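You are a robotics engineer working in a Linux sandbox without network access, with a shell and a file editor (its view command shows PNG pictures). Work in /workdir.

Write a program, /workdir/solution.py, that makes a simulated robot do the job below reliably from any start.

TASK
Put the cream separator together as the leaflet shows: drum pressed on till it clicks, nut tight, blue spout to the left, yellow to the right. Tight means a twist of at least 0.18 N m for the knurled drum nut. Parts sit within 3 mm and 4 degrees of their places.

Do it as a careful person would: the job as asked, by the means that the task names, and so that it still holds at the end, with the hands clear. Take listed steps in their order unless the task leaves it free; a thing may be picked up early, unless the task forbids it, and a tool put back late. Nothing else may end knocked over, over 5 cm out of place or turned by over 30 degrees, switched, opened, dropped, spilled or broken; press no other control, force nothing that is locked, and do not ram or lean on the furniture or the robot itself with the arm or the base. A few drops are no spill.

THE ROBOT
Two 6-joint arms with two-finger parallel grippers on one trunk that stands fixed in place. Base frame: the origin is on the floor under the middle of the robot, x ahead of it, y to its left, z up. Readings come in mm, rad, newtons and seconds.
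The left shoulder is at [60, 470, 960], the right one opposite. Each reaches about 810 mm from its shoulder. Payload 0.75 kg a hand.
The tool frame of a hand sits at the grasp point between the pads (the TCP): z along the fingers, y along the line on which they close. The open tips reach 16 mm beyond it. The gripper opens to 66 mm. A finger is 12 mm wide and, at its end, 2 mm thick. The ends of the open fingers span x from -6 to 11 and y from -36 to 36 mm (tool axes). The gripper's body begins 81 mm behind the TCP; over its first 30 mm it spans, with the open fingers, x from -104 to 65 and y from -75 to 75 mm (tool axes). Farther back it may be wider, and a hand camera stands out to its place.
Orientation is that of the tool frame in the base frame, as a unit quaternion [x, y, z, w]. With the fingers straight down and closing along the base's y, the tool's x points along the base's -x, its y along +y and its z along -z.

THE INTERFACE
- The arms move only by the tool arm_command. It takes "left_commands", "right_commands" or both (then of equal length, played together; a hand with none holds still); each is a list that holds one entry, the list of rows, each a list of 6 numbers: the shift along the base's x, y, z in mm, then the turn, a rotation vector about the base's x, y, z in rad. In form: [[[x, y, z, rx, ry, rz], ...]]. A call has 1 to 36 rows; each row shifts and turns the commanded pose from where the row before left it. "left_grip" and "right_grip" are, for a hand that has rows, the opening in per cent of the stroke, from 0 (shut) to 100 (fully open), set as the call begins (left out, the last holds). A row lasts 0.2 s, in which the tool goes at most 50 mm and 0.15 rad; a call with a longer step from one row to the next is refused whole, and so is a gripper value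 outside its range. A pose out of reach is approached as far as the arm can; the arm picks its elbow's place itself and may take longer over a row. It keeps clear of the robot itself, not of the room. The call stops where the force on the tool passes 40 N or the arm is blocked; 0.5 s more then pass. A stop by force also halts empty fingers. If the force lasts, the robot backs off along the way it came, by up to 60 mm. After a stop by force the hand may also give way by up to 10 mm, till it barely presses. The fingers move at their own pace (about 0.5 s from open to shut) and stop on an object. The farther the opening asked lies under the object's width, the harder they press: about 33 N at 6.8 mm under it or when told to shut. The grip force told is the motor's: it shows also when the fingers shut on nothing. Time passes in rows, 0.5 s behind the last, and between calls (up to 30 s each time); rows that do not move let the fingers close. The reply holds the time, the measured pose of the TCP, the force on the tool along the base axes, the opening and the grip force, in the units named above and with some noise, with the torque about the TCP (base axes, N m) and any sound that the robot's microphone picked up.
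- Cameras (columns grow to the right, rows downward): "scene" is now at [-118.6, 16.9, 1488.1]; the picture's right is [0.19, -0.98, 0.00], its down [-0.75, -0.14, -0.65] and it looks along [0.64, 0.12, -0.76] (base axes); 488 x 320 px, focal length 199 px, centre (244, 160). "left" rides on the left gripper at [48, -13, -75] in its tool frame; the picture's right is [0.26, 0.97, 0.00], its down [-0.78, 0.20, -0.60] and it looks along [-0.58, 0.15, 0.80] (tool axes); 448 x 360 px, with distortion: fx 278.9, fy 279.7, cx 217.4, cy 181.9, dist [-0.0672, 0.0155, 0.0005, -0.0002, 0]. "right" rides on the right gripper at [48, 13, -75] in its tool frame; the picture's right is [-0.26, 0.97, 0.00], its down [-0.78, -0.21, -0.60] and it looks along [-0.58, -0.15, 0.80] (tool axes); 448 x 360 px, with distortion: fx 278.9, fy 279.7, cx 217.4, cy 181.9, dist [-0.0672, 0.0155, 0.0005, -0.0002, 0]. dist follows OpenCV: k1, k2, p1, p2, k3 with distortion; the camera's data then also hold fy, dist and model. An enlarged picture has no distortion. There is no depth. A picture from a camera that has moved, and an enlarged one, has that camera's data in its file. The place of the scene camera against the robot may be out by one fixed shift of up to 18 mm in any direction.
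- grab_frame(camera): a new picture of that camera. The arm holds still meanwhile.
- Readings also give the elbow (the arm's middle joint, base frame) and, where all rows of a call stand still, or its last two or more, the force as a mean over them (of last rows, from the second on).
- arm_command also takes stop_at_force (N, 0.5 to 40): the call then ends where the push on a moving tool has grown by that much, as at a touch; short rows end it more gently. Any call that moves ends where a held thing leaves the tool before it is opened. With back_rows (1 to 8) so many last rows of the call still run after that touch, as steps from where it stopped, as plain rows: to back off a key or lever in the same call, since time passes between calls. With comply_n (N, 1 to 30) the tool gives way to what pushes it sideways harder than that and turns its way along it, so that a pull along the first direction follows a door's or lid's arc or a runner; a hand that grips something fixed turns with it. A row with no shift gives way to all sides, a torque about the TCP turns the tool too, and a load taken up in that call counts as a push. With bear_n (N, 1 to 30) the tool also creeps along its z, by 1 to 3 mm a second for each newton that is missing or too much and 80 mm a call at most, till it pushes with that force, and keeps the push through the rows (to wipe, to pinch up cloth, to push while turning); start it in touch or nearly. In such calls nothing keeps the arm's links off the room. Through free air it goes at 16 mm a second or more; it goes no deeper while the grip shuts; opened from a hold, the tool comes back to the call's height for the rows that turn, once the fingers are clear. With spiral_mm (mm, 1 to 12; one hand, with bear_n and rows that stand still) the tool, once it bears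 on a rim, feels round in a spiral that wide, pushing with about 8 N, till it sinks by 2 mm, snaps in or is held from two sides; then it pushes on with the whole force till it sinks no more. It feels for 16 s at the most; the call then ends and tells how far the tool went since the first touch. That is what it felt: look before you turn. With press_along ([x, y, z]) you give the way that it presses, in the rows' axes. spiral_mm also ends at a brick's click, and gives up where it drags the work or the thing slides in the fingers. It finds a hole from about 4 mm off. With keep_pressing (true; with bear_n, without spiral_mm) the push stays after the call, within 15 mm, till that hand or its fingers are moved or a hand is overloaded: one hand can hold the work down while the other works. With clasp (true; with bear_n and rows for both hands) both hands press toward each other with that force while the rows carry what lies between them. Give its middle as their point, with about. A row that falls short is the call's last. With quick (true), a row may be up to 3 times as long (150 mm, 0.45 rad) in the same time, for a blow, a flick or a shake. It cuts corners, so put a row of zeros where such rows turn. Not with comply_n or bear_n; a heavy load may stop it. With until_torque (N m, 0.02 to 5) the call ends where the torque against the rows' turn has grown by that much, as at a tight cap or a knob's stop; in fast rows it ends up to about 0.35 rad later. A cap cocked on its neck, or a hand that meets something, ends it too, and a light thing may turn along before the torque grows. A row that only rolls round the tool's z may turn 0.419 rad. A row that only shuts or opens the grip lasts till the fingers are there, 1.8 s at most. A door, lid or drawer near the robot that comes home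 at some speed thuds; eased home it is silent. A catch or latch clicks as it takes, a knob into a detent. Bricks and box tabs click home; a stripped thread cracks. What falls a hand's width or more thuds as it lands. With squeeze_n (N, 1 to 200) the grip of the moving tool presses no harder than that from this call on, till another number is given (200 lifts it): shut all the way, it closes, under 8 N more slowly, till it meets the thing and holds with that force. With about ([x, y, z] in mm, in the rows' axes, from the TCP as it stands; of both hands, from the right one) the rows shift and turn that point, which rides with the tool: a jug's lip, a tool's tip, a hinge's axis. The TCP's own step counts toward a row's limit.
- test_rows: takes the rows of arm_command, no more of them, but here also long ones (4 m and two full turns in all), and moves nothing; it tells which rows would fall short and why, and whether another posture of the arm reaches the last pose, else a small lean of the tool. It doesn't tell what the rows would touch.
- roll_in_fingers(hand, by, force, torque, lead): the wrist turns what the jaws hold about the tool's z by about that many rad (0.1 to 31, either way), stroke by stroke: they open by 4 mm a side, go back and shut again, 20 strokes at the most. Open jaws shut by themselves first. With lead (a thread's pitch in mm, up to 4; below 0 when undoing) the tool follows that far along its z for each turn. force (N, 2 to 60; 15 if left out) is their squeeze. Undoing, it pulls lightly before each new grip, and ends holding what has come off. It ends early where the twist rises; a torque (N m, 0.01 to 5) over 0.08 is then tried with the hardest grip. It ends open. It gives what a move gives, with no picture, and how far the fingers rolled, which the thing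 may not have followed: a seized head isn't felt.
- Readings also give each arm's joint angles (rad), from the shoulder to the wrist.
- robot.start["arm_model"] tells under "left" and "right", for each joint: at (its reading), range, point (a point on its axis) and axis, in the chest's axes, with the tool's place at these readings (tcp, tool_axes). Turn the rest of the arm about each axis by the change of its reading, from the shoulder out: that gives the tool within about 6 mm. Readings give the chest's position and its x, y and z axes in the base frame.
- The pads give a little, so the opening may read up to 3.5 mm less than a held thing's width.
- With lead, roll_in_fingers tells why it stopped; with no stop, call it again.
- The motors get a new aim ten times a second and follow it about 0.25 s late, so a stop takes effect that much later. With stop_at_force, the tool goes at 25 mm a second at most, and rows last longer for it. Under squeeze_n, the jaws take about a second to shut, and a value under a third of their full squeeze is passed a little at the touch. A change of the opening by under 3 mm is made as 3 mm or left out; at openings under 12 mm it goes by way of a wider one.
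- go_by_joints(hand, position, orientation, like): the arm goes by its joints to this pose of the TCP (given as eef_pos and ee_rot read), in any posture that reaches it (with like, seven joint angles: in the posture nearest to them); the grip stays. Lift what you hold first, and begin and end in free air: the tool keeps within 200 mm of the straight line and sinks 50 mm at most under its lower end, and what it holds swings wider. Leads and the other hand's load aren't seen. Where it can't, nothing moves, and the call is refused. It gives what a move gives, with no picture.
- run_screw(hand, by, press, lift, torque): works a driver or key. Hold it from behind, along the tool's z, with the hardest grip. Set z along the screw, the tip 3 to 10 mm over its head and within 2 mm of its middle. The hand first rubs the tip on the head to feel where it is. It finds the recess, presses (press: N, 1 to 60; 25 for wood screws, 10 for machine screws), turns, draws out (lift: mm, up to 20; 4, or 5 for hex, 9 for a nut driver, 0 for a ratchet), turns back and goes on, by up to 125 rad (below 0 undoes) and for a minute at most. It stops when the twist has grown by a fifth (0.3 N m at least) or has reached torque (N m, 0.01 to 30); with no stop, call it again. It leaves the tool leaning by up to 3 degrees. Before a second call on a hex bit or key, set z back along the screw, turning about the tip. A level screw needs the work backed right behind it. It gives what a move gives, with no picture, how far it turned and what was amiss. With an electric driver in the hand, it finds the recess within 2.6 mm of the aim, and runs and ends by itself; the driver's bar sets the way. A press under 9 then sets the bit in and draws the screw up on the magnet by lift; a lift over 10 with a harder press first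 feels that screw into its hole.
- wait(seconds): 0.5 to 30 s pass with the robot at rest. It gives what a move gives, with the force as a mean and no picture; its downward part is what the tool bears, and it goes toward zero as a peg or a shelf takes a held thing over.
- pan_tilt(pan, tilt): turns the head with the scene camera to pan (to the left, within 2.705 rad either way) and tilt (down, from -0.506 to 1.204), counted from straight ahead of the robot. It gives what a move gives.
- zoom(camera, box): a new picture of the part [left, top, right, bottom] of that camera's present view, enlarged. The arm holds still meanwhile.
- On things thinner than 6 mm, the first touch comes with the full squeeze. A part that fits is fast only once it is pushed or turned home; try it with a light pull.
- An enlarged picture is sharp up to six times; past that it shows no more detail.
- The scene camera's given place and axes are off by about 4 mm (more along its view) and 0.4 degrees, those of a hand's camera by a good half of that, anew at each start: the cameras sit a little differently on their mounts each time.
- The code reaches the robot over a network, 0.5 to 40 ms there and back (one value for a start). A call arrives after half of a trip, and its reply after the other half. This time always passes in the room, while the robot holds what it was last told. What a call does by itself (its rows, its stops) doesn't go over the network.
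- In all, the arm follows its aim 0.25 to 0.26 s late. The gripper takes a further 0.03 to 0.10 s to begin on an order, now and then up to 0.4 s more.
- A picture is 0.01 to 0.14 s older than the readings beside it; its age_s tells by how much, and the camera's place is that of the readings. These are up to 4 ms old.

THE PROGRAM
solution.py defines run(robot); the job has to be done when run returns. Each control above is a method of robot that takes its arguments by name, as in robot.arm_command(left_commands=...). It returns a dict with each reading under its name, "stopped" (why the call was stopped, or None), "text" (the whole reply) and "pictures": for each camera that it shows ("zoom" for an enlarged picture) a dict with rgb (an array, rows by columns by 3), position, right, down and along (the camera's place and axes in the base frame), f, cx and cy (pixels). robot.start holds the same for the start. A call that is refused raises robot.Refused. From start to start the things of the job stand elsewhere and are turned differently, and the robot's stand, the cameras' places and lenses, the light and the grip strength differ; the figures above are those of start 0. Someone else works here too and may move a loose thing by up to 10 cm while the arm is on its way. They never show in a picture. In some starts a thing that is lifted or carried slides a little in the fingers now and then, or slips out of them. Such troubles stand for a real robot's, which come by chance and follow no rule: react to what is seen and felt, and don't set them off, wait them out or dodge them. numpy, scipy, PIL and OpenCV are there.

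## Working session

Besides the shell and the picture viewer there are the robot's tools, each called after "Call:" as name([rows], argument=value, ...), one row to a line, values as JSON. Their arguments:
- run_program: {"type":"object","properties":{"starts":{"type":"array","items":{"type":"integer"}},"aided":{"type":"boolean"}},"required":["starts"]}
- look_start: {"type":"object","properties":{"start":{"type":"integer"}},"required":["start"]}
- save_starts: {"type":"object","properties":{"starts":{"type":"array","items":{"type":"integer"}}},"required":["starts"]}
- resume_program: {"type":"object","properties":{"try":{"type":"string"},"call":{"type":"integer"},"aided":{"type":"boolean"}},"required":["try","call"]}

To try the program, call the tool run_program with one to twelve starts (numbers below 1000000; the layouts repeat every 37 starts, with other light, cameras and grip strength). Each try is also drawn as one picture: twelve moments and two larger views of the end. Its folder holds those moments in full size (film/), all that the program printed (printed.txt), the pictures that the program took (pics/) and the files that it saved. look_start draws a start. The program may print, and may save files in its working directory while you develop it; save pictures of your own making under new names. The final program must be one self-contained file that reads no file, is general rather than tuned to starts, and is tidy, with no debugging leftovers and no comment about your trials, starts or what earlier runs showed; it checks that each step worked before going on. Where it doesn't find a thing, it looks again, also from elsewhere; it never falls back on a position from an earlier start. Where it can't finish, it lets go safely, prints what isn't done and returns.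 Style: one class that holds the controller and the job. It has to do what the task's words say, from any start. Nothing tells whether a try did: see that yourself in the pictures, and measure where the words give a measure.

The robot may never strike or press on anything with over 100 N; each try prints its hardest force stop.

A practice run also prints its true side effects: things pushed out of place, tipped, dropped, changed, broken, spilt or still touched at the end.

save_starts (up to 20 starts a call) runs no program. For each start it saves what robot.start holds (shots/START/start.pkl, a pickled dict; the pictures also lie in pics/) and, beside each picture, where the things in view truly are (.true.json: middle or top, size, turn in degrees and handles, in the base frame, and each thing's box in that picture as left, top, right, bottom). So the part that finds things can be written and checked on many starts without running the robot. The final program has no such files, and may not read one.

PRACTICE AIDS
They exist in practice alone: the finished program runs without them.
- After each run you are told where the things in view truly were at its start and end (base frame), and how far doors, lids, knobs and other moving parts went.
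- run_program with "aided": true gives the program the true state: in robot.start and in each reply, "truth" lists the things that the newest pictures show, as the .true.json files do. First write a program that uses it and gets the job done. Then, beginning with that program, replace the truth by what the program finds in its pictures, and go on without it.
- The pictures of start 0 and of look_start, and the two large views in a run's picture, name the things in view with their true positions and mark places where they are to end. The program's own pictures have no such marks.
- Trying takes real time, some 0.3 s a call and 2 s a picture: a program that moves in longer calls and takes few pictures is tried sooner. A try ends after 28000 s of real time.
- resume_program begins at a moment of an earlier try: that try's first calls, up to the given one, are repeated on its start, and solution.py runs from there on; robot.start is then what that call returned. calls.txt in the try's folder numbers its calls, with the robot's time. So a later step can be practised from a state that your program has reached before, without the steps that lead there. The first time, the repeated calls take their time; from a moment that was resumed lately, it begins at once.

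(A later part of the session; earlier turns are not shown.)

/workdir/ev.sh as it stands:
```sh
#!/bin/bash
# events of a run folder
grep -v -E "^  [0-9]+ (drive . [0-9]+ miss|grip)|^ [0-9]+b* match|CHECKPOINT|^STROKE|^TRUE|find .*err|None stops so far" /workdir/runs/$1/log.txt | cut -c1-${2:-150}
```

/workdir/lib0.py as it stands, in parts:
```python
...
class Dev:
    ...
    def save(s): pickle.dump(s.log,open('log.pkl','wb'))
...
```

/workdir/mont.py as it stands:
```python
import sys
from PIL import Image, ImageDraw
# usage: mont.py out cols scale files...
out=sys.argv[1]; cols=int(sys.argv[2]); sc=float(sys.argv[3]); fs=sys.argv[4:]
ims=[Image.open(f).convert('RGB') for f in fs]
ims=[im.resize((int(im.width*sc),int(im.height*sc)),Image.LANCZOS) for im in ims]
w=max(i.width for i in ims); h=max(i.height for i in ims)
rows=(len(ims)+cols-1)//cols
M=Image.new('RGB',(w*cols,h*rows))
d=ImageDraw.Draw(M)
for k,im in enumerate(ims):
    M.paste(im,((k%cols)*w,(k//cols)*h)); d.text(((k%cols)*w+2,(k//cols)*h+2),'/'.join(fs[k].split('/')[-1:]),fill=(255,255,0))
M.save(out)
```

Call:
run_program(starts=[41,43,44,45,47,48], aided=true)

```text
start 41: the program ran to its end; ended at 1148 s after 1048 calls; force stops 0; side effects: none; picture: runs/040_start41/film.png
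truly, at the start (base frame, mm): dividing cone middle [350.0, -62.0, 775.0], turned -90.0 degrees; drum cover middle [350.0, -148.0, 780.0], turned -90.0 degrees; skim milk spout middle [555.0, -265.0, 774.0], turned 0.0 degrees; cream spout middle [362.0, -320.0, 774.0], turned 50.0 degrees; float chamber middle [370.0, 147.0, 779.0], turned -90.0 degrees; milk float middle [289.0, 251.0, 767.0], turned -73.0 degrees; separator bowl middle [530.0, 273.0, 800.0], turned -90.0 degrees; milk stopper middle [646.0, 65.0, 802.0], turned -138.0 degrees; separator drum middle [350.0, 25.0, 792.0], turned -90.0 degrees; knurled drum nut middle [438.0, -135.0, 764.0], turned 93.0 degrees; separator motor middle [515.0, -25.0, 820.0], turned -90.0 degrees; dairy board middle [465.0, -25.0, 764.0], turned -90.0 degrees
truly, at the end (base frame, mm): skim milk spout middle [516.0, 13.0, 886.0], turned 180.0 degrees; cream spout middle [515.0, -59.0, 912.0], turned 0.0 degrees; float chamber middle [514.0, -26.0, 943.0], turned -127.0 degrees; separator bowl middle [514.0, -27.0, 1000.0], turned -20.0 degrees; milk stopper middle [514.0, -27.0, 1018.0], turned -90.0 degrees; scrap tray middle [435.0, 645.0, 764.0], turned -90.0 degrees; brass thumb nut middle [340.0, 780.0, 758.0], turned -90.0 degrees
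The separator is put together.

start 43: the program ran to its end; ended at 1120 s after 1018 calls; force stops 0; side effects: none; picture: runs/040_start43/film.png
truly, at the start (base frame, mm): dividing cone middle [378.0, -103.0, 775.0], turned -45.0 degrees; drum cover middle [418.0, -211.0, 780.0], turned -139.0 degrees; skim milk spout middle [605.0, -315.0, 774.0], turned 0.0 degrees; cream spout middle [440.0, -362.0, 774.0], turned 180.0 degrees; float chamber middle [388.0, 145.0, 779.0], turned 16.0 degrees; milk float middle [470.0, 269.0, 769.0], turned 169.0 degrees; separator bowl middle [643.0, 236.0, 800.0], turned 79.0 degrees; milk stopper middle [675.0, 61.0, 810.0], turned 139.0 degrees; separator drum middle [377.0, -18.0, 792.0], turned 96.0 degrees; knurled drum nut middle [490.0, -200.0, 764.0], turned -90.0 degrees; separator motor middle [565.0, -75.0, 820.0], turned -90.0 degrees; dairy board middle [515.0, -75.0, 764.0], turned -90.0 degrees
truly, at the end (base frame, mm): skim milk spout middle [564.0, -35.0, 886.0], turned -180.0 degrees; cream spout middle [563.0, -108.0, 912.0], turned 0.0 degrees; float chamber middle [564.0, -75.0, 943.0], turned -7.0 degrees; separator bowl middle [564.0, -74.0, 1000.0], turned -4.0 degrees; milk stopper middle [564.0, -74.0, 1018.0], turned 91.0 degrees; scrap tray middle [485.0, 595.0, 764.0], turned -90.0 degrees; brass thumb nut middle [390.0, 730.0, 758.0], turned -90.0 degrees
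The separator is put together.

start 44: the program ran to its end; ended at 1029 s after 945 calls; force stops 0; side effects: none; picture: runs/040_start44/film.png
truly, at the start (base frame, mm): dividing cone middle [392.0, -173.0, 775.0], turned 88.0 degrees; drum cover middle [400.0, -248.0, 780.0], turned -90.0 degrees; skim milk spout middle [605.0, -365.0, 774.0], turned 0.0 degrees; cream spout middle [409.0, -394.0, 774.0], turned 102.0 degrees; float chamber middle [410.0, 72.0, 779.0], turned 85.0 degrees; milk float middle [441.0, 245.0, 769.0], turned 87.0 degrees; separator bowl middle [580.0, 173.0, 800.0], turned -90.0 degrees; milk stopper middle [597.0, -11.0, 810.0], turned -38.0 degrees; separator drum middle [339.0, -73.0, 791.0], turned 113.0 degrees; knurled drum nut middle [490.0, -250.0, 764.0], turned -90.0 degrees; separator motor middle [565.0, -125.0, 820.0], turned -90.0 degrees; dairy board middle [515.0, -125.0, 764.0], turned -90.0 degrees
truly, at the end (base frame, mm): skim milk spout middle [564.0, -85.0, 886.0], turned -180.0 degrees; cream spout middle [565.0, -158.0, 912.0], turned 1.0 degrees; float chamber middle [564.0, -125.0, 943.0], turned 66.0 degrees; separator bowl middle [563.0, -125.0, 1000.0], turned -88.0 degrees; milk stopper middle [563.0, -125.0, 1018.0], turned -91.0 degrees; brass thumb nut middle [390.0, 680.0, 758.0], turned -90.0 degrees; scrap tray middle [485.0, 545.0, 764.0], turned -90.0 degrees; roller guard middle [390.0, 768.0, 754.0], turned -90.0 degrees
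The separator is put together.

start 45: the program ran to its end; ended at 1086 s after 945 calls; force stops 0; side effects: none; picture: runs/040_start45/film.png
truly, at the start (base frame, mm): dividing cone middle [350.0, -62.0, 775.0], turned -90.0 degrees; drum cover middle [347.0, -165.0, 780.0], turned -110.0 degrees; skim milk spout middle [540.0, -271.0, 774.0], turned -1.0 degrees; cream spout middle [362.0, -338.0, 774.0], turned -26.0 degrees; float chamber middle [337.0, 185.0, 779.0], turned 139.0 degrees; milk float middle [383.0, 327.0, 769.0], turned -48.0 degrees; separator bowl middle [530.0, 273.0, 800.0], turned -90.0 degrees; milk stopper middle [570.0, 96.0, 810.0], turned -22.0 degrees; separator drum middle [347.0, 41.0, 792.0], turned 10.0 degrees; knurled drum nut middle [504.0, -136.0, 764.0], turned 82.0 degrees; separator motor middle [515.0, -25.0, 820.0], turned -90.0 degrees; dairy board middle [465.0, -25.0, 764.0], turned -90.0 degrees
truly, at the end (base frame, mm): skim milk spout middle [515.0, 15.0, 886.0], turned 180.0 degrees; cream spout middle [514.0, -58.0, 912.0], turned -1.0 degrees; float chamber middle [514.0, -25.0, 943.0], turned 136.0 degrees; separator bowl middle [514.0, -26.0, 1000.0], turned 161.0 degrees; milk stopper middle [514.0, -25.0, 1018.0], turned 89.0 degrees; scrap tray middle [435.0, 645.0, 764.0], turned -90.0 degrees; brass thumb nut middle [340.0, 780.0, 758.0], turned -90.0 degrees
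The separator is put together.

start 47: the program ran to its end; ended at 1193 s after 882 calls; force stops 0; side effects: sep chamber is still touched; picture: runs/040_start47/film.png
truly, at the start (base frame, mm): dividing cone middle [350.0, -62.0, 775.0], turned -90.0 degrees; drum cover middle [374.0, -140.0, 780.0], turned -171.0 degrees; skim milk spout middle [555.0, -265.0, 774.0], turned 0.0 degrees; cream spout middle [390.0, -312.0, 774.0], turned 180.0 degrees; float chamber middle [329.0, 162.0, 779.0], turned -85.0 degrees; milk float middle [340.0, 367.0, 769.0], turned -27.0 degrees; separator bowl middle [530.0, 273.0, 800.0], turned -90.0 degrees; milk stopper middle [579.0, -132.0, 810.0], turned -154.0 degrees; separator drum middle [301.0, 25.0, 792.0], turned 102.0 degrees; knurled drum nut middle [450.0, -173.0, 764.0], turned -157.0 degrees; separator motor middle [515.0, -25.0, 820.0], turned -90.0 degrees; dairy board middle [465.0, -25.0, 764.0], turned -90.0 degrees
truly, at the end (base frame, mm): drum cover middle [517.0, -27.0, 898.0], turned -161.0 degrees; skim milk spout middle [516.0, 14.0, 886.0], turned -180.0 degrees; cream spout middle [516.0, -58.0, 912.0], turned 1.0 degrees; float chamber middle [264.0, 516.0, 1081.0], turned -59.0 degrees; milk float middle [268.0, 518.0, 1086.0], turned -107.0 degrees; separator bowl middle [531.0, 272.0, 800.0], turned -90.0 degrees; milk stopper middle [580.0, -133.0, 810.0], turned -154.0 degrees; knurled drum nut middle [517.0, -27.0, 926.0], turned 153.0 degrees; scrap tray middle [435.0, 645.0, 764.0], turned -90.0 degrees; brass thumb nut middle [340.0, 780.0, 758.0], turned -90.0 degrees
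Not done: the float was not found. Still loose: float, bowl, stopper.

start 48: the program ran to its end; ended at 1001 s after 903 calls; force stops 0; side effects: none; picture: runs/040_start48/film.png
truly, at the start (base frame, mm): dividing cone middle [350.0, -62.0, 775.0], turned -90.0 degrees; drum cover middle [326.0, -159.0, 780.0], turned 119.0 degrees; skim milk spout middle [555.0, -265.0, 774.0], turned 0.0 degrees; cream spout middle [371.0, -291.0, 774.0], turned -89.0 degrees; float chamber middle [370.0, 147.0, 779.0], turned -90.0 degrees; milk float middle [291.0, 283.0, 767.0], turned -103.0 degrees; separator bowl middle [530.0, 273.0, 800.0], turned -90.0 degrees; milk stopper middle [602.0, 89.0, 810.0], turned 44.0 degrees; separator drum middle [350.0, 25.0, 792.0], turned -90.0 degrees; knurled drum nut middle [440.0, -150.0, 764.0], turned -90.0 degrees; separator motor middle [515.0, -25.0, 820.0], turned -90.0 degrees; dairy board middle [465.0, -25.0, 764.0], turned -90.0 degrees
truly, at the end (base frame, mm): skim milk spout middle [516.0, 14.0, 886.0], turned -180.0 degrees; cream spout middle [516.0, -59.0, 912.0], turned 1.0 degrees; float chamber middle [516.0, -25.0, 943.0], turned -101.0 degrees; separator bowl middle [517.0, -26.0, 1000.0], turned -50.0 degrees; milk stopper middle [516.0, -26.0, 1018.0], turned 90.0 degrees; scrap tray middle [435.0, 645.0, 764.0], turned -90.0 degrees; brass thumb nut middle [340.0, 780.0, 758.0], turned -90.0 degrees
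The separator is put together.
```

```bash
cd /workdir && for s in 41 43 44 45 48 47; do echo "=== $s"; ./ev.sh 040_start$s 170; done
```

```text
=== 41
 10 find leaflet 6.3 3s (181.9 -289.5 -7.0 tilt 30.2 -1.8 yaw -4.0) 
PLAN stopper left w44 tilt 60->60 final True cost 5.1 0.6s
PLAN drum right w14 tilt 23->23 final True cost 0.6 0.1s
   !80 arm_command None heard: snap
 80 PRESS True
TRANSFER drum True [0.17 0.31 0.26 0.  ]
PLAN cone right w22 tilt 30->30 final True cost 1.0 0.0s
TRANSFER cone True [0.33 0.43 0.82 0.  ]
PLAN cover left w35 tilt 38->38 final True cost 0.9 0.1s
TRANSFER cover True [0.36 0.45 0.31 0.  ]
PLAN nut right w29 tilt 30->30 final True cost 1.1 0.1s
TRANSFER nut True [0.18 0.22 0.49 0.  ]
 623 ASTRAY ['float'] [('flo', np.float64(0.25), 77)]
 629 ASTRAY ['float'] [('flo', np.float64(0.25), 77)]
HEADING -0.1
PLAN stopper left w44 tilt 60->60 final True cost 5.2 0.3s
PLAN blue spout right w3 tilt 0->0 final False cost 8.8 0.5s
TRANSFER blue spout True 
PLAN blue spout right w3 tilt 23->23 final True cost 0.5 0.0s
TRANSFER blue spout True [0.21 0.14 0.08 0.18]
PLAN yellow spout right w50 tilt 30->30 final True cost 1.5 0.1s
TRANSFER yellow spout True [0.95 0.37 0.26 0.23]
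PLAN chamber right w3 tilt 30->30 final True cost 0.6 0.0s
TRANSFER chamber True [0.7  1.19 0.18 0.  ]
PLAN float left w43 tilt 23->38 final True cost 1.8 0.1s
TRANSFER float True [0.14 0.04 0.28 0.  ]
PLAN bowl left w4 tilt 37->38 final True cost 1.5 0.1s
TRANSFER bowl True [0.77 0.26 0.01 0.  ]
PLAN stopper left w44 tilt 55->55 final True cost 5.2 0.3s
 1017 PRESS True
TRANSFER stopper True [0.38 1.12 0.21 0.  ]
INSPECT []
EST blu[-0.1 -0.1]179.7 yel[-0.4  0.8]0.3 cha[-1.3  0.7] flo[-0.5  0.6] bow[-1.2 -0.2] sto[-0.6 -0.7]90.4
TRU blu[0. 0.]180/886 yel[-1.  1.]0/912 cha[-2.  1.]-127/943 flo[-1.  1.]56/949 bow[-2.  0.]-20/1000 sto[-2.  0.]-90/1018 motor [516.0, -27.0] -90.0
END calls 1048 real 2327s sim 1144s cpu 79s {'pan_tilt': (1, 1), 'wait': (13, 10), 'grab_frame': (70, 26), 'zoom': (424, 129), 'arm_command': (540, 2062)}
=== 43
 10 find leaflet 4.5 2s (174.8 -264.8 -7.0 tilt 30.4 0.4 yaw 0.4) 
PLAN stopper left w12 tilt 50->50 final False cost 12.7 2.0s
PLAN drum right w14 tilt 22->23 final True cost 0.7 0.1s
   !78 arm_command None heard: snap
 78 PRESS True
TRANSFER drum True [0.03 0.25 0.22 0.  ]
PLAN cone right w22 tilt 30->30 final True cost 1.1 0.0s
TRANSFER cone True [0.43 0.32 0.32 0.  ]
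PLAN cover right w35 tilt 30->30 final True cost 1.2 0.1s
TRANSFER cover True [0.41 0.47 0.09 0.  ]
PLAN nut right w29 tilt 30->30 final True cost 1.1 0.1s
TRANSFER nut True [0.22 0.13 0.8  0.  ]
HEADING 0.3
PLAN stopper left w12 tilt 50->50 final False cost 13.1 1.3s
PLAN blue spout right w3 tilt 0->0 final False cost 8.9 0.4s
TRANSFER blue spout True 
PLAN blue spout right w3 tilt 22->23 final True cost 0.7 0.0s
TRANSFER blue spout True [0.45 0.22 0.24 0.18]
PLAN yellow spout right w50 tilt 30->30 final True cost 1.6 0.0s
TRANSFER yellow spout True [0.21 0.36 0.33 0.05]
PLAN chamber right w3 tilt 37->38 final True cost 0.7 0.0s
TRANSFER chamber True [0.38 0.82 0.33 0.  ]
PLAN float left w43 tilt 53->52 final True cost 8.7 0.1s
TRANSFER float True [0.53 0.09 0.3  0.  ]
PLAN bowl left w4 tilt 7->8 final False cost 8.6 0.3s
TRANSFER bowl True 
PLAN bowl right w4 tilt 30->30 final True cost 0.5 0.1s
TRANSFER bowl True [1.11 0.4  0.25 0.  ]
PLAN bowl right w4 tilt 30->30 final True cost 0.6 0.1s
TRANSFER bowl True [0.62 0.27 0.19 0.  ]
PLAN stopper left w12 tilt 50->50 final False cost 13.2 1.8s
 894 APPROACH False
TRANSFER stopper False 
PLAN stopper left w12 tilt 50->50 final False cost 13.6 1.7s
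TRANSFER stopper True 
PLAN stopper right w44 tilt 65->65 final True cost 3.6 0.3s
 987 PRESS True
TRANSFER stopper True [0.23 0.67 0.4  0.  ]
INSPECT []
EST blu[-0.4 -0.6]-180.0 yel[-1.1 -0.2]-0.1 cha[-0.   0.2] flo[0.3 0. ] bow[0.3 0.9] sto[0.3 1.3]91.2
TRU blu[-1.  0.]-180/886 yel[-2.  0.]0/912 cha[-1.  0.]-7/943 flo[-1. -1.]26/949 bow[-1.  1.]-4/1000 sto[-1.  1.]91/1018 motor [565.0, -75.0] -90.0
END calls 1018 real 2315s sim 1115s cpu 83s {'arm_command': (510, 2035), 'grab_frame': (81, 30), 'wait': (17, 15), 'zoom': (409, 132), 'pan_tilt': (1, 1)}
=== 44
 10 find leaflet 4.5 4s (202.5 -228.1 -7.0 tilt 28.3 -10.0 yaw -20.2) 
PLAN stopper None
PLAN stopper left w12 tilt 40->40 final False cost 10.8 1.6s
TRANSFER stopper True 
PLAN drum right w14 tilt 20->23 final True cost 0.6 0.0s
   !107 arm_command None heard: snap
 107 PRESS True
TRANSFER drum True [0.2  0.19 0.26 0.  ]
PLAN cone right w22 tilt 22->23 final True cost 0.7 0.1s
TRANSFER cone True [0.46 0.18 0.07 0.  ]
PLAN cover right w35 tilt 22->23 final True cost 0.9 0.1s
TRANSFER cover True [0.34 0.33 0.02 0.  ]
PLAN nut right w29 tilt 23->23 final True cost 0.6 0.1s
TRANSFER nut True [0.3  0.15 0.49 0.  ]
HEADING 0.1
PLAN stopper right w44 tilt 45->45 final True cost 1.6 0.3s
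PLAN blue spout right w3 tilt 0->0 final False cost 8.7 0.4s
TRANSFER blue spout True 
PLAN blue spout right w3 tilt 15->15 final True cost 0.4 0.0s
TRANSFER blue spout True [0.48 0.29 0.24 0.01]
PLAN yellow spout right w50 tilt 22->23 final True cost 1.3 0.1s
TRANSFER yellow spout True [0.46 0.17 0.28 0.27]
PLAN chamber right w3 tilt 23->23 final True cost 0.3 0.0s
TRANSFER chamber True [0.14 0.76 0.11 0.  ]
PLAN float left w43 tilt 0->0 final False cost 8.4 0.2s
TRANSFER float True 
PLAN float right w43 tilt 22->23 final True cost 0.4 0.0s
TRANSFER float True [0.62 0.22 0.39 0.  ]
PLAN bowl left w4 tilt 0->0 final False cost 8.4 0.2s
TRANSFER bowl True 
PLAN bowl right w4 tilt 23->23 final True cost 0.3 0.1s
TRANSFER bowl True [0.48 0.45 0.14 0.  ]
PLAN stopper right w44 tilt 45->45 final True cost 1.5 0.3s
  route right False 0.1s
 827 TRAVEL False
  route right False 0.1s
 827 TRAVEL False
 827 BRING False
  route right False 0.0s
 827 TRAVEL False
  route right False 0.0s
 827 TRAVEL False
 827 PUT_BACK None
TRANSFER stopper False 
 838 ASTRAY ['stopper'] []
 846 ASTRAY ['stopper'] []
PLAN stopper right w44 tilt 50->50 final True cost 1.7 0.3s
  route right False 0.1s
 856 TRAVEL False
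  route right False 0.1s
 856 TRAVEL False
 856 BRING False
  route right False 0.0s
 856 TRAVEL False
  route right False 0.0s
 856 TRAVEL False
 856 PUT_BACK None
TRANSFER stopper False 
PLAN stopper right w44 tilt 55->55 final True cost 3.3 0.2s
 913 PRESS True
TRANSFER stopper True [0.35 0.88 0.3  0.  ]
INSPECT []
EST blu[-0.4 -0.6]-179.9 yel[-0.7 -0.6]0.5 cha[-1.4 -0.4] flo[-1.7 -0.1] bow[-2.1  0. ] sto[-1.7 -0.1]90.1
TRU blu[-2.  0.]-180/886 yel[-1.  0.]1/912 cha[-2.  0.]66/943 flo[-3.  0.]37/949 bow[-3.  0.]-88/1000 sto[-3.  0.]-91/1018 motor [566.0, -125.0] -90.0
END calls 945 real 1841s sim 1024s cpu 80s {'arm_command': (434, 1581), 'grab_frame': (69, 25), 'zoom': (423, 124), 'pan_tilt': (1, 1), 'wait': (18, 20)}
=== 45
 10 find leaflet 4.9 5s (227.5 -247.6 -6.7 tilt 29.8 -5.5 yaw -10.7) 
PLAN stopper None
PLAN stopper left w12 tilt 25->25 final False cost 10.8 1.6s
TRANSFER stopper True 
PLAN drum right w14 tilt 30->30 final True cost 0.6 0.0s
   !106 arm_command None heard: snap
 106 PRESS True
TRANSFER drum True [0.09 0.37 0.33 0.  ]
PLAN cone right w22 tilt 30->30 final True cost 1.0 0.0s
TRANSFER cone True [0.47 0.07 0.49 0.  ]
PLAN cover left w35 tilt 37->38 final True cost 0.8 0.1s
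TRANSFER cover True [0.57 0.07 0.35 0.  ]
PLAN nut right w29 tilt 30->30 final True cost 1.0 0.0s
TRANSFER nut True [0.62 0.07 0.92 0.  ]
   !359 arm_command stopped in row 14 (right hand): the held thing left the tool; the commanded pose is now the measured one stopped in row 14 (right hand): the held thin
  359 drive r 17 FAILED miss [6.8 3.8 8.9|1.3 -0.2 7.6] F [0 1 1] w0.0 {'push': 0, 'learn': False}
HEADING 0.0
PLAN stopper right w12 tilt 55->55 final True cost 2.2 0.2s
PLAN blue spout right w3 tilt 22->23 final True cost 6.8 0.0s
TRANSFER blue spout True [0.67 0.56 0.35 0.38]
PLAN yellow spout right w50 tilt 30->30 final True cost 2.4 0.1s
TRANSFER yellow spout True [0.69 0.67 0.38 0.41]
PLAN chamber right w3 tilt 37->38 final True cost 1.0 0.0s
TRANSFER chamber True [0.86 1.17 0.33 0.  ]
PLAN float left w43 tilt 37->38 final True cost 1.8 0.1s
TRANSFER float True [0.55 0.14 0.48 0.  ]
PLAN bowl left w4 tilt 37->38 final True cost 1.5 0.1s
TRANSFER bowl True [0.88 0.74 0.42 0.  ]
PLAN stopper right w12 tilt 55->55 final True cost 2.1 0.3s
 910 PRESS True
TRANSFER stopper True [0.46 1.24 0.21 0.  ]
INSPECT []
EST blu[-0.7 -0.4]179.6 yel[-0.6  0.2]-0.7 cha[-1.2 -0.4] flo[-0.6 -0.2] bow[-0.4 -0.8] sto[ 0.3 -0.5]89.9
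TRU blu[-1.  0.]180/886 yel[-2.  0.]-1/912 cha[-2.  0.]136/943 flo[-2. -1.]-168/949 bow[-2. -1.]161/1000 sto[-2.  0.]89/1018 motor [516.0, -25.0] -90.0
END calls 945 real 2178s sim 1082s cpu 76s {'wait': (13, 13), 'zoom': (347, 122), 'pan_tilt': (1, 1), 'grab_frame': (85, 39), 'arm_command': (499, 1915)}
=== 48
 10 find leaflet 6.4 3s (202.4 -289.8 -7.0 tilt 29.6 6.2 yaw 12.4) 
PLAN stopper left w44 tilt 55->55 final True cost 6.5 0.7s
PLAN drum right w14 tilt 30->30 final True cost 0.5 0.0s
   !77 arm_command None heard: snap
 77 PRESS True
TRANSFER drum True [0.14 0.47 0.2  0.  ]
PLAN cone right w22 tilt 30->30 final True cost 1.0 0.1s
TRANSFER cone True [0.67 0.43 0.52 0.  ]
PLAN cover left w35 tilt 38->38 final True cost 1.0 0.1s
TRANSFER cover True [0.35 0.42 0.09 0.  ]
PLAN nut right w29 tilt 30->30 final True cost 1.0 0.1s
TRANSFER nut True [0.29 0.09 0.83 0.  ]
HEADING 0.3
PLAN stopper left w44 tilt 55->55 final True cost 6.6 0.3s
PLAN blue spout right w3 tilt 0->0 final False cost 9.1 0.3s
TRANSFER blue spout True 
PLAN blue spout right w3 tilt 22->23 final True cost 0.7 0.0s
TRANSFER blue spout True [0.53 0.2  0.32 0.07]
 557 ASTRAY ['float'] [('flo', np.float64(0.3), 91)]
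PLAN yellow spout right w50 tilt 30->30 final True cost 1.5 0.0s
TRANSFER yellow spout True [1.23 0.08 0.28 0.32]
 621 ASTRAY ['float'] [('flo', np.float64(0.29), 91)]
PLAN chamber right w3 tilt 37->38 final True cost 0.7 0.0s
TRANSFER chamber True [0.49 0.5  0.21 0.  ]
PLAN float left w43 tilt 18->0 final False cost 9.3 0.2s
TRANSFER float True 
PLAN float right w43 tilt 30->30 final True cost 0.5 0.0s
TRANSFER float True [0.71 0.26 0.32 0.  ]
PLAN bowl left w4 tilt 37->38 final True cost 1.7 0.0s
TRANSFER bowl True [1.2  0.29 0.36 0.  ]
PLAN stopper left w44 tilt 55->55 final True cost 6.6 0.3s
 870 PRESS True
TRANSFER stopper True [0.08 0.54 0.34 0.  ]
INSPECT []
EST blu[0.4 0.2]-180.0 yel[-0.   0.3]0.6 cha[0.8 0.7] flo[0.3 1.1] bow[1.8 0.4] sto[1.7 0.6]90.8
TRU blu[0. 0.]-180/886 yel[0. 0.]1/912 cha[0. 1.]-101/943 flo[-1.  1.]-92/949 bow[1. 0.]-50/1000 sto[0. 0.]90/1018 motor [516.0, -26.0] -90.0
END calls 903 real 1947s sim 997s cpu 75s {'wait': (14, 11), 'pan_tilt': (1, 1), 'grab_frame': (67, 27), 'arm_command': (429, 1683), 'zoom': (392, 131)}
=== 47
 10 find leaflet 6.7 3s (208.0 -208.6 -6.7 tilt 29.7 -5.5 yaw -11.1) 
PLAN stopper right w44 tilt 70->70 final True cost 7.8 0.7s
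PLAN drum right w14 tilt 23->23 final True cost 0.6 0.0s
   !69 arm_command None heard: snap
 69 PRESS True
TRANSFER drum True [0.22 0.49 0.14 0.  ]
PLAN cone right w22 tilt 30->30 final True cost 1.0 0.0s
TRANSFER cone True [0.34 0.35 0.7  0.  ]
PLAN cover left w35 tilt 37->38 final True cost 1.0 0.1s
TRANSFER cover True [0.25 0.35 0.35 0.  ]
PLAN nut right w29 tilt 30->30 final True cost 1.1 0.1s
TRANSFER nut True [0.25 0.24 0.39 0.  ]
   !344 arm_command stopped in row 1 (right hand): the held thing left the tool; the commanded pose is now the measured one stopped in row 1 (right hand): the held thing 
HEADING 0.1
PLAN stopper right w44 tilt 70->70 final True cost 7.9 0.3s
PLAN blue spout right w3 tilt 0->0 final False cost 8.9 0.4s
TRANSFER blue spout True 
PLAN blue spout right w3 tilt 23->23 final True cost 0.7 0.0s
TRANSFER blue spout True [0.5  0.28 0.05 0.12]
PLAN yellow spout right w50 tilt 30->30 final True cost 1.7 0.1s
TRANSFER yellow spout True [0.37 0.4  0.37 0.17]
PLAN chamber right w3 tilt 30->30 final True cost 0.5 0.0s
TRANSFER chamber True [0.55 1.2  0.14 0.  ]
PLAN float left w43 tilt 38->38 final True cost 2.1 0.1s
TRANSFER float False 
 812 ASTRAY ['float'] []
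 820 ASTRAY ['float'] []
 820 find float 0.0 3s  
 823 find float 0.0 2s  
 826 find float 0.0 2s  
 830 find float 0.0 2s  
 833 find float 0.0 2s  
 837 find float 0.0 2s  
 840 find float 0.0 2s  
 844 find float 0.0 2s  
 847 find float 0.0 2s  
 848 SEARCH_FOR False
 857 find float 0.0 1s  
 860 find float 0.0 1s  
 864 find float 0.0 2s  
 867 find float 0.0 2s  
 871 find float 0.0 2s  
 874 find float 0.0 2s  
 878 find float 0.0 2s  
 881 find float 0.0 2s  
 882 SEARCH_FOR False
END calls 882 real 2356s sim 1189s cpu 103s {'arm_command': (481, 2095), 'zoom': (332, 105), 'pan_tilt': (1, 1), 'wait': (10, 8), 'grab_frame': (58, 24)}
```

View /workdir/runs/040_start47/film.png

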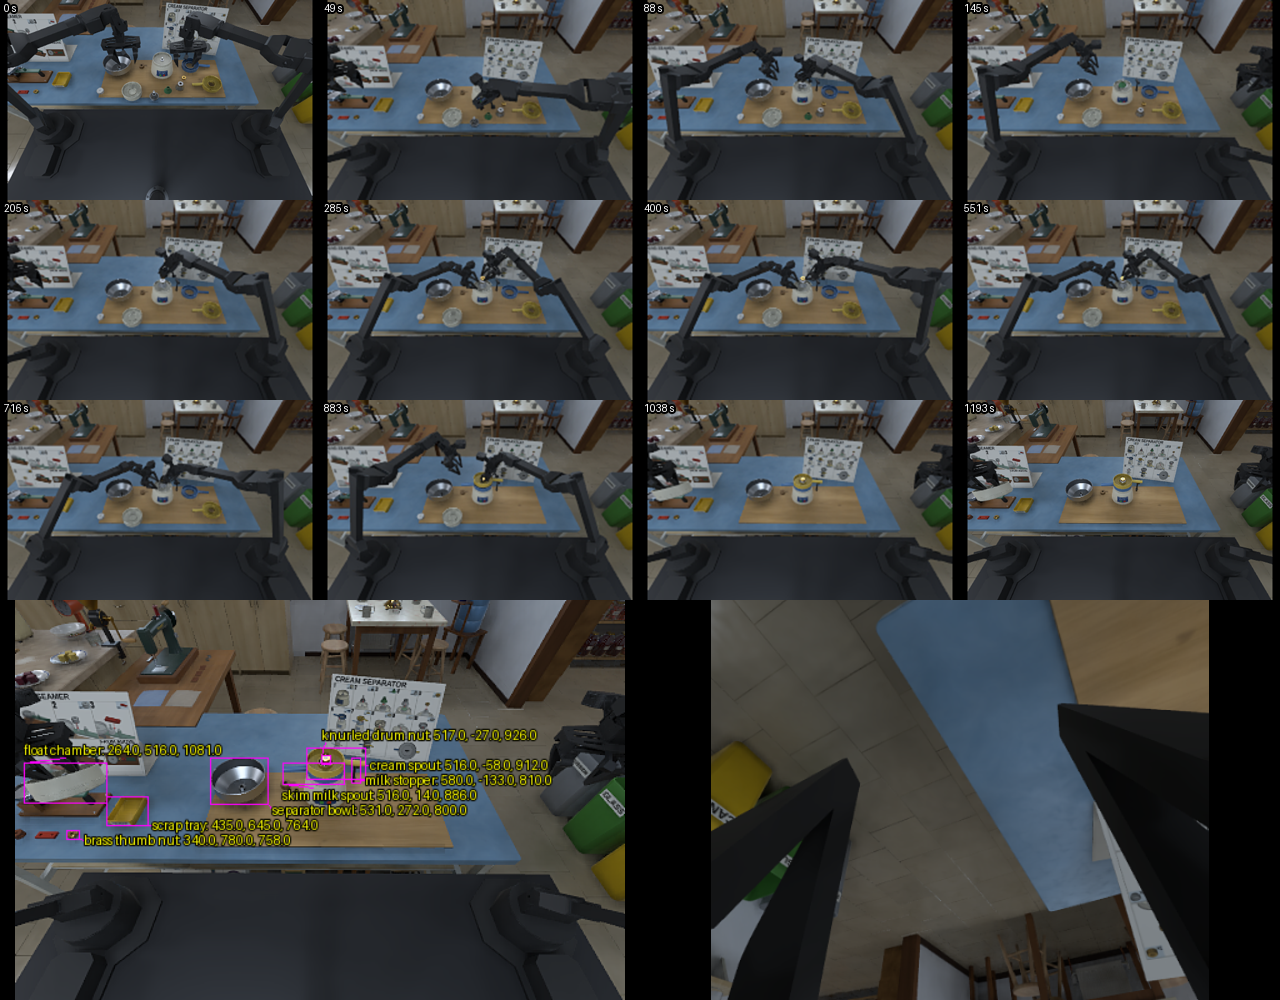

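```bash
cd /workdir && awk '/PLAN float/{f=1} f' runs/040_start47/log.txt | head -60 | cut -c1-220; ls runs/040_start47/ov | tail -50 | tr '\n' ' '
```

```text
PLAN float left w43 tilt 38->38 final True cost 2.1 0.1s
CHECKPOINT flo759 call 760
  761 drive r 11 miss [1.8 -2.9 5.6|-0.3 -0.2 -0.1] F [3 0 2] w26.5 
  762 grip l 57 -> 56.7 f0.1
  763 drive l 3 miss [1.0 -0.6 -1.4|-0.1 -0.2 -0.2] F [ 2 -1  1] w56.7 
 0764 match float q0.90 L:flo90/287 (-177.8 394.1 0.9 tilt 0.0 -0.4) err[-1.7  1.   1.4] tt0
  765 drive l 4 miss [0.6 -1.3 -0.3|0.2 -0.6 -0.0] F [ 2 -1  1] w56.7 
 0766 match float q0.89 L:flo89/296 (-177.7 394.0 0.9 tilt 0.1 -0.3) err[-1.6  1.   1.4] tt0
  767 drive l 3 miss [0.4 -0.5 -1.2|-0.2 -0.3 -0.2] F [ 1 -2  2] w56.7 
 0768 match float q0.89 L:flo89/301 (-177.7 394.1 0.9 tilt 0.2 -0.3) err[-1.7  1.   1.4] tt0
  769 drive l 1 miss [0.3 0.0 -1.1|-0.1 -0.0 0.1] F [-1  1 -2] w56.7 
  770 grip l 0 -> 40.9 f32.2
  771 drive l 2 miss [-0.6 -0.2 -1.1|-0.0 -0.0 0.1] F [ 2 -1 -4] w40.9 
 0772 match float q0.85 L:flo85/213 (-178.1 393.3 13.9 tilt 0.3 -0.2) err[-2.1  1.3  0.4] tt0
  773 drive l 19 miss [-3.0 1.3 1.1|0.0 0.1 -0.4] F [-8  9 -2] w40.9 
  774 grip r 66 -> 65.9 f0.0
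  775 drive r 3 miss [-0.2 0.6 2.9|-0.6 -0.1 -0.1] F [-8 -3 -2] w65.9 
  776 drive l 2 miss [-1.7 0.4 1.8|-0.1 -0.0 -0.2] F [ 1 -2  2] w40.9 
  777 drive l 1 miss [-1.1 0.6 -0.6|0.3 0.2 -0.3] F [-8  9 -2] w40.9 
  778 drive l 1 miss [-0.7 0.5 -0.6|0.5 0.3 -0.1] F [-7  8 -2] w40.9 
 0783 match float q0.77 S:boa43,hol46,sto35,sto28,flo53/11 L:flo87/204 R:flo73/129 S:bow49,sto34 R:sto17,yel17,flo60/57 (-0.7 -0.4 188.9 tilt 0.3 -0.5) err[ 0.4 -0.5  0.4] tt0
  784 drive l 2 miss [1.2 -1.1 -0.7|-0.2 0.0 -0.1] F [ 4 -5  9] w40.9 {'push': 2, 'learn': False}
 0789 match float q0.80 S:boa37,hol43,sto35,sto23 L:flo87/175 R:flo73/97 S:sto40 R:sto13,yel21,flo64/44 (0.8 -1.7 180.0 tilt -0.0 0.2) err[ 0.8 -0.7 -0.5] tt0
  790 drive l 1 miss [0.8 -1.3 -0.1|-0.3 -0.1 -0.0] F [  8 -10   1] w40.9 {'learn': False}
  791 drive l 1 miss [-0.6 -0.3 0.0|-0.1 0.2 -0.0] F [ 4 -6  0] w40.9 
  792 grip l 57 -> 43.3 f0.1
  793 grip l 44 -> 43.3 f0.1
  794 drive l 1 miss [-0.8 0.2 -5.4|0.1 0.3 -0.1] F [ 2 -3 -2] w43.3 
  795 grip l 57 -> 43.3 f0.0
  796 drive l 6 miss [1.3 -0.8 -2.8|-0.1 0.3 -0.1] F [ 7 -8  0] w43.3 
 0801 match float q0.18 S:boa41,hol43,sto33,sto29,cha15,flo18/63 L:cha2,flo16/255 R:cha11,flo16/167 S:bow46,sto42,cha11,flo27/42 R:sto19,yel49,cha11,flo22/70 (-0.8 -0.8 179.9 tilt 0.2 0.1) err[ 17.3 -21.8 -36.5] tt0
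 0801b match float q0.14 S:boa41,hol43,sto33,sto29,cha16,flo10/76 L:cha5,flo11/261 R:cha13,flo20/168 S:bow46,sto42,cha12,flo16/52 R:sto22,cha11,flo19/73 (-0.7 -0.8 179.9 tilt 0.2 0.1) err[ 17.3 -21.8 -36.5] tt0
 0806 match float q0.13 S:boa42,hol41,sto33,sto28,cha14,flo13/61 L:cha4,flo8/255 R:bow6,cha13,flo14/164 S:bow46,sto42,cha11,flo22/40 R:sto12,yel50,cha13,flo23/70 (-0.9 0.5 180.0 tilt 0.0 0.0) err[ 17.2 -21.5 -36.5] tt0
 0806b match float q0.17 S:boa42,hol41,sto33,sto28,cha14,flo16/65 L:cha4,flo13/268 R:bow9,cha14,flo21/169 S:bow46,sto42,cha12,flo14/43 R:bow38,sto12,yel48,cha13,flo22/74 (-0.9 0.5 180.0 tilt 0.0 0.0) err[ 17.2 -21.5 -36.
 0806bb match float q0.15 S:boa42,hol41,sto33,sto28,cha13,flo11/67 L:cha4,flo11/253 R:bow9,cha13,flo20/157 S:bow46,sto42,cha12,flo20/45 R:bow36,sto12,yel49,cha13,flo20/68 (-0.9 0.5 180.0 tilt 0.0 0.0) err[ 17.2 -21.5 -36
TRANSFER float False 
TRUE float [-18.   22.  216.5] yaw -177.0 tilt 0 foot [216. 239.] motor [517.0, -27.0, 820.0] -90.0
 812 ASTRAY ['float'] []
  813 drive l 3 miss [-1.1 1.0 1.1|0.1 -0.2 0.4] F [3 0 2] w43.3 
  814 drive r 3 miss [1.2 -3.5 3.6|0.1 -0.2 -0.4] F [2 0 2] w65.9 
 820 ASTRAY ['float'] []
 820 find float 0.0 3s  
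  821 grip l 66 -> 43.3 f0.0
  822 drive l 3 miss [-0.6 1.7 -1.3|0.2 0.1 0.3] F [-7  8 -2] w43.3 
 0823 match motor q0.03 L:mot3/75,boa7,hol3,bow6,blu31,blu0,cha18 (0.0 0.0 0.0 tilt -0.0 -0.0) err[ 0.  -0.   0.2] tt0
 823 find float 0.0 2s  
  824 drive l 3 miss [-1.2 -1.6 3.3|0.1 -0.2 -0.2] F [3 0 1] w43.3 
  825 drive r 3 miss [-0.9 1.1 1.3|0.4 -0.4 -0.0] F [-4 -4 -1] w65.9 
 0826 match motor q0.78 R:mot78/107,cha17 (0.0 0.0 0.0 tilt -0.0 -0.0) err[ 0.  -0.   0.2] tt0
 826 find float 0.0 2s  
  827 drive r 3 miss [1.7 -0.4 4.2|0.1 -0.2 0.3] F [3 1 1] w65.9 
  828 grip l 66 -> 43.3 f0.0
  829 drive l 3 miss [1.8 1.0 -0.4|0.2 0.0 0.3] F [-3  3 -3] w43.3 
 0830 match motor q0.00 L:boa21 (0.0 0.0 0.0 tilt -0.0 -0.0) err[ 0.  -0.   0.2] tt0
 830 find float 0.0 2s  
  831 drive l 3 miss [-0.7 -0.6 -1.1|-0.3 0.7 -0.1] F [ 2 -1  0] w43.3 
  832 drive r 3 miss [-3.6 2.7 1.3|0.4 -0.0 0.1] F [-4 -7 -2] w65.9 
 0833 match motor q0.84 R:mot84/72 (0.0 0.0 0.0 tilt -0.0 -0.0) err[ 0.  -0.   0.2] tt0
 833 find float 0.0 2s  
  834 drive r 3 miss [1.2 -2.7 2.8|0.1 -0.1 -0.2] F [3 0 3] w65.9 
0801b.pkl 0801b_left.jpg 0801b_right.jpg 0801b_scene.jpg 0806.pkl 0806_left.jpg 0806_right.jpg 0806_scene.jpg 0806b.pkl 0806b_left.jpg 0806b_right.jpg 0806b_scene.jpg 0806bb.pkl 0806bb_left.jpg 0806bb_right.jpg 0806bb_scene.jpg 0812_astray.jpg 0820_astray.jpg 0823.pkl 0823_left.jpg 0826.pkl 0826_right.jpg 0830.pkl 0830_left.jpg 0833.pkl 0833_right.jpg 0837.pkl 0837_left.jpg 0840.pkl 0840_right.jpg 0844.pkl 0844_left.jpg 0847.pkl 0847_right.jpg 0857.pkl 0857_left.jpg 0860.pkl 0860_right.jpg 0864.pkl 0864_left.jpg 0867.pkl 0867_right.jpg 0871.pkl 0871_left.jpg 0874.pkl 0874_right.jpg 0878.pkl 0878_left.jpg 0881.pkl 0881_right.jpg 
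```

```bash
cd /workdir && python mont.py v/m.png 3 1 runs/040_start47/ov/0783_left.jpg runs/040_start47/ov/0789_left.jpg runs/040_start47/ov/0801_left.jpg runs/040_start47/ov/0789_right.jpg runs/040_start47/ov/0801_right.jpg runs/040_start47/ov/0801_scene.jpg; python - <<'EOF'
from PIL import Image
im=Image.open('/workdir/v/m.png'); print(im.size); im.thumbnail((1700,1700)); im.save('/workdir/v/m.png')
EOF
for d in runs/0{35,36,38,40}_*; do echo $d $(awk '/PLAN float.*final True/{f=1} /TRANSFER float/{f=0} f' $d/log.txt | grep -E "PLAN|grip" | sed -e 's/final True.*//' -e 's/ *[0-9]* grip//' -e 's/ f[0-9.]*$//' | tr '\n' ';'); done
```

```text
(2928, 1432)
runs/035_start51 PLAN float left w43 tilt 37->38 ; l 57 -> 56.8; l 0 -> 41.2; r 66 -> 66.0; l 57 -> 57.1;
runs/035_start53 PLAN float left w43 tilt 30->30 ; l 57 -> 56.8; l 0 -> 41.4; l 57 -> 57.4;
runs/035_start54 PLAN float left w43 tilt 22->23 ; l 57 -> 57.6; l 0 -> 41.3; l 57 -> 57.4;PLAN float left w43 tilt 22->23 ; l 0 -> 41.3; l 57 -> 57.4;
runs/035_start62 PLAN float right w43 tilt 38->38 ; r 57 -> 56.7; r 0 -> 41.2; r 57 -> 57.3;
runs/036_start51 PLAN float left w43 tilt 38->38 ; l 57 -> 57.1; l 0 -> 40.9; r 66 -> 65.7; l 57 -> 57.1;PLAN float right w43 tilt 30->30 ; r 57 -> 56.8; l 66 -> 66.0; r 0 -> 40.9; r 57 -> 57.1;
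runs/036_start53 PLAN float left w43 tilt 30->30 ; l 57 -> 57.2; l 0 -> 41.2; l 57 -> 57.4;PLAN float left w43 tilt 30->30 ; l 0 -> 41.2; l 57 -> 57.4;
runs/036_start57 PLAN float left w43 tilt 53->52 ; l 57 -> 57.1; l 0 -> 41.0; r 66 -> 66.0; l 57 -> 57.1;PLAN float right w43 tilt 45->45 ; r 57 -> 57.1; l 66 -> 66.0; r 0 -> 41.3; r 57 -> 57.4;
runs/036_start62 PLAN float right w43 tilt 37->38 ; r 57 -> 56.7; r 0 -> 41.2; r 57 -> 57.1;PLAN float right w43 tilt 15->15 ; r 0 -> 41.2; r 57 -> 57.1;
runs/038_start49 PLAN float left w43 tilt 37->38 ; l 57 -> 56.7; l 0 -> 41.2; r 66 -> 65.9; l 57 -> 57.1;
runs/038_start56 PLAN float left w43 tilt 30->30 ; l 57 -> 56.7;PLAN float left w43 tilt 38->38 ; l 0 -> 41.3; l 57 -> 56.9;PLAN float left w43 tilt 37->38 ; l 0 -> 41.0; l 57 -> 56.9;PLAN float left w43 tilt 37->38 ; l 0 -> 41.0; l 57 -> 56.9;
runs/038_start58
runs/038_start61 PLAN float left w43 tilt 30->30 ; l 57 -> 57.0; l 0 -> 41.3; l 57 -> 57.0;
runs/040_start41 PLAN float left w43 tilt 23->38 ; l 57 -> 56.9; l 0 -> 41.4; r 66 -> 65.9; l 57 -> 57.2;
runs/040_start43 PLAN float left w43 tilt 53->52 ; l 57 -> 56.9; l 0 -> 41.1; r 66 -> 65.5; l 57 -> 57.2;
runs/040_start44 PLAN float right w43 tilt 22->23 ; r 57 -> 57.2; r 0 -> 41.0; l 66 -> 66.1; r 57 -> 57.1;
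runs/040_start45 PLAN float left w43 tilt 37->38 ; l 57 -> 56.9; l 0 -> 41.3; r 66 -> 66.0; l 57 -> 57.4;
runs/040_start47 PLAN float left w43 tilt 38->38 ; l 57 -> 56.7; l 0 -> 40.9; r 66 -> 65.9; l 57 -> 43.3; l 44 -> 43.3; l 57 -> 43.3;
runs/040_start48 PLAN float right w43 tilt 30->30 ; r 57 -> 56.5; r 0 -> 41.5; l 66 -> 65.5; r 57 -> 57.5;
```

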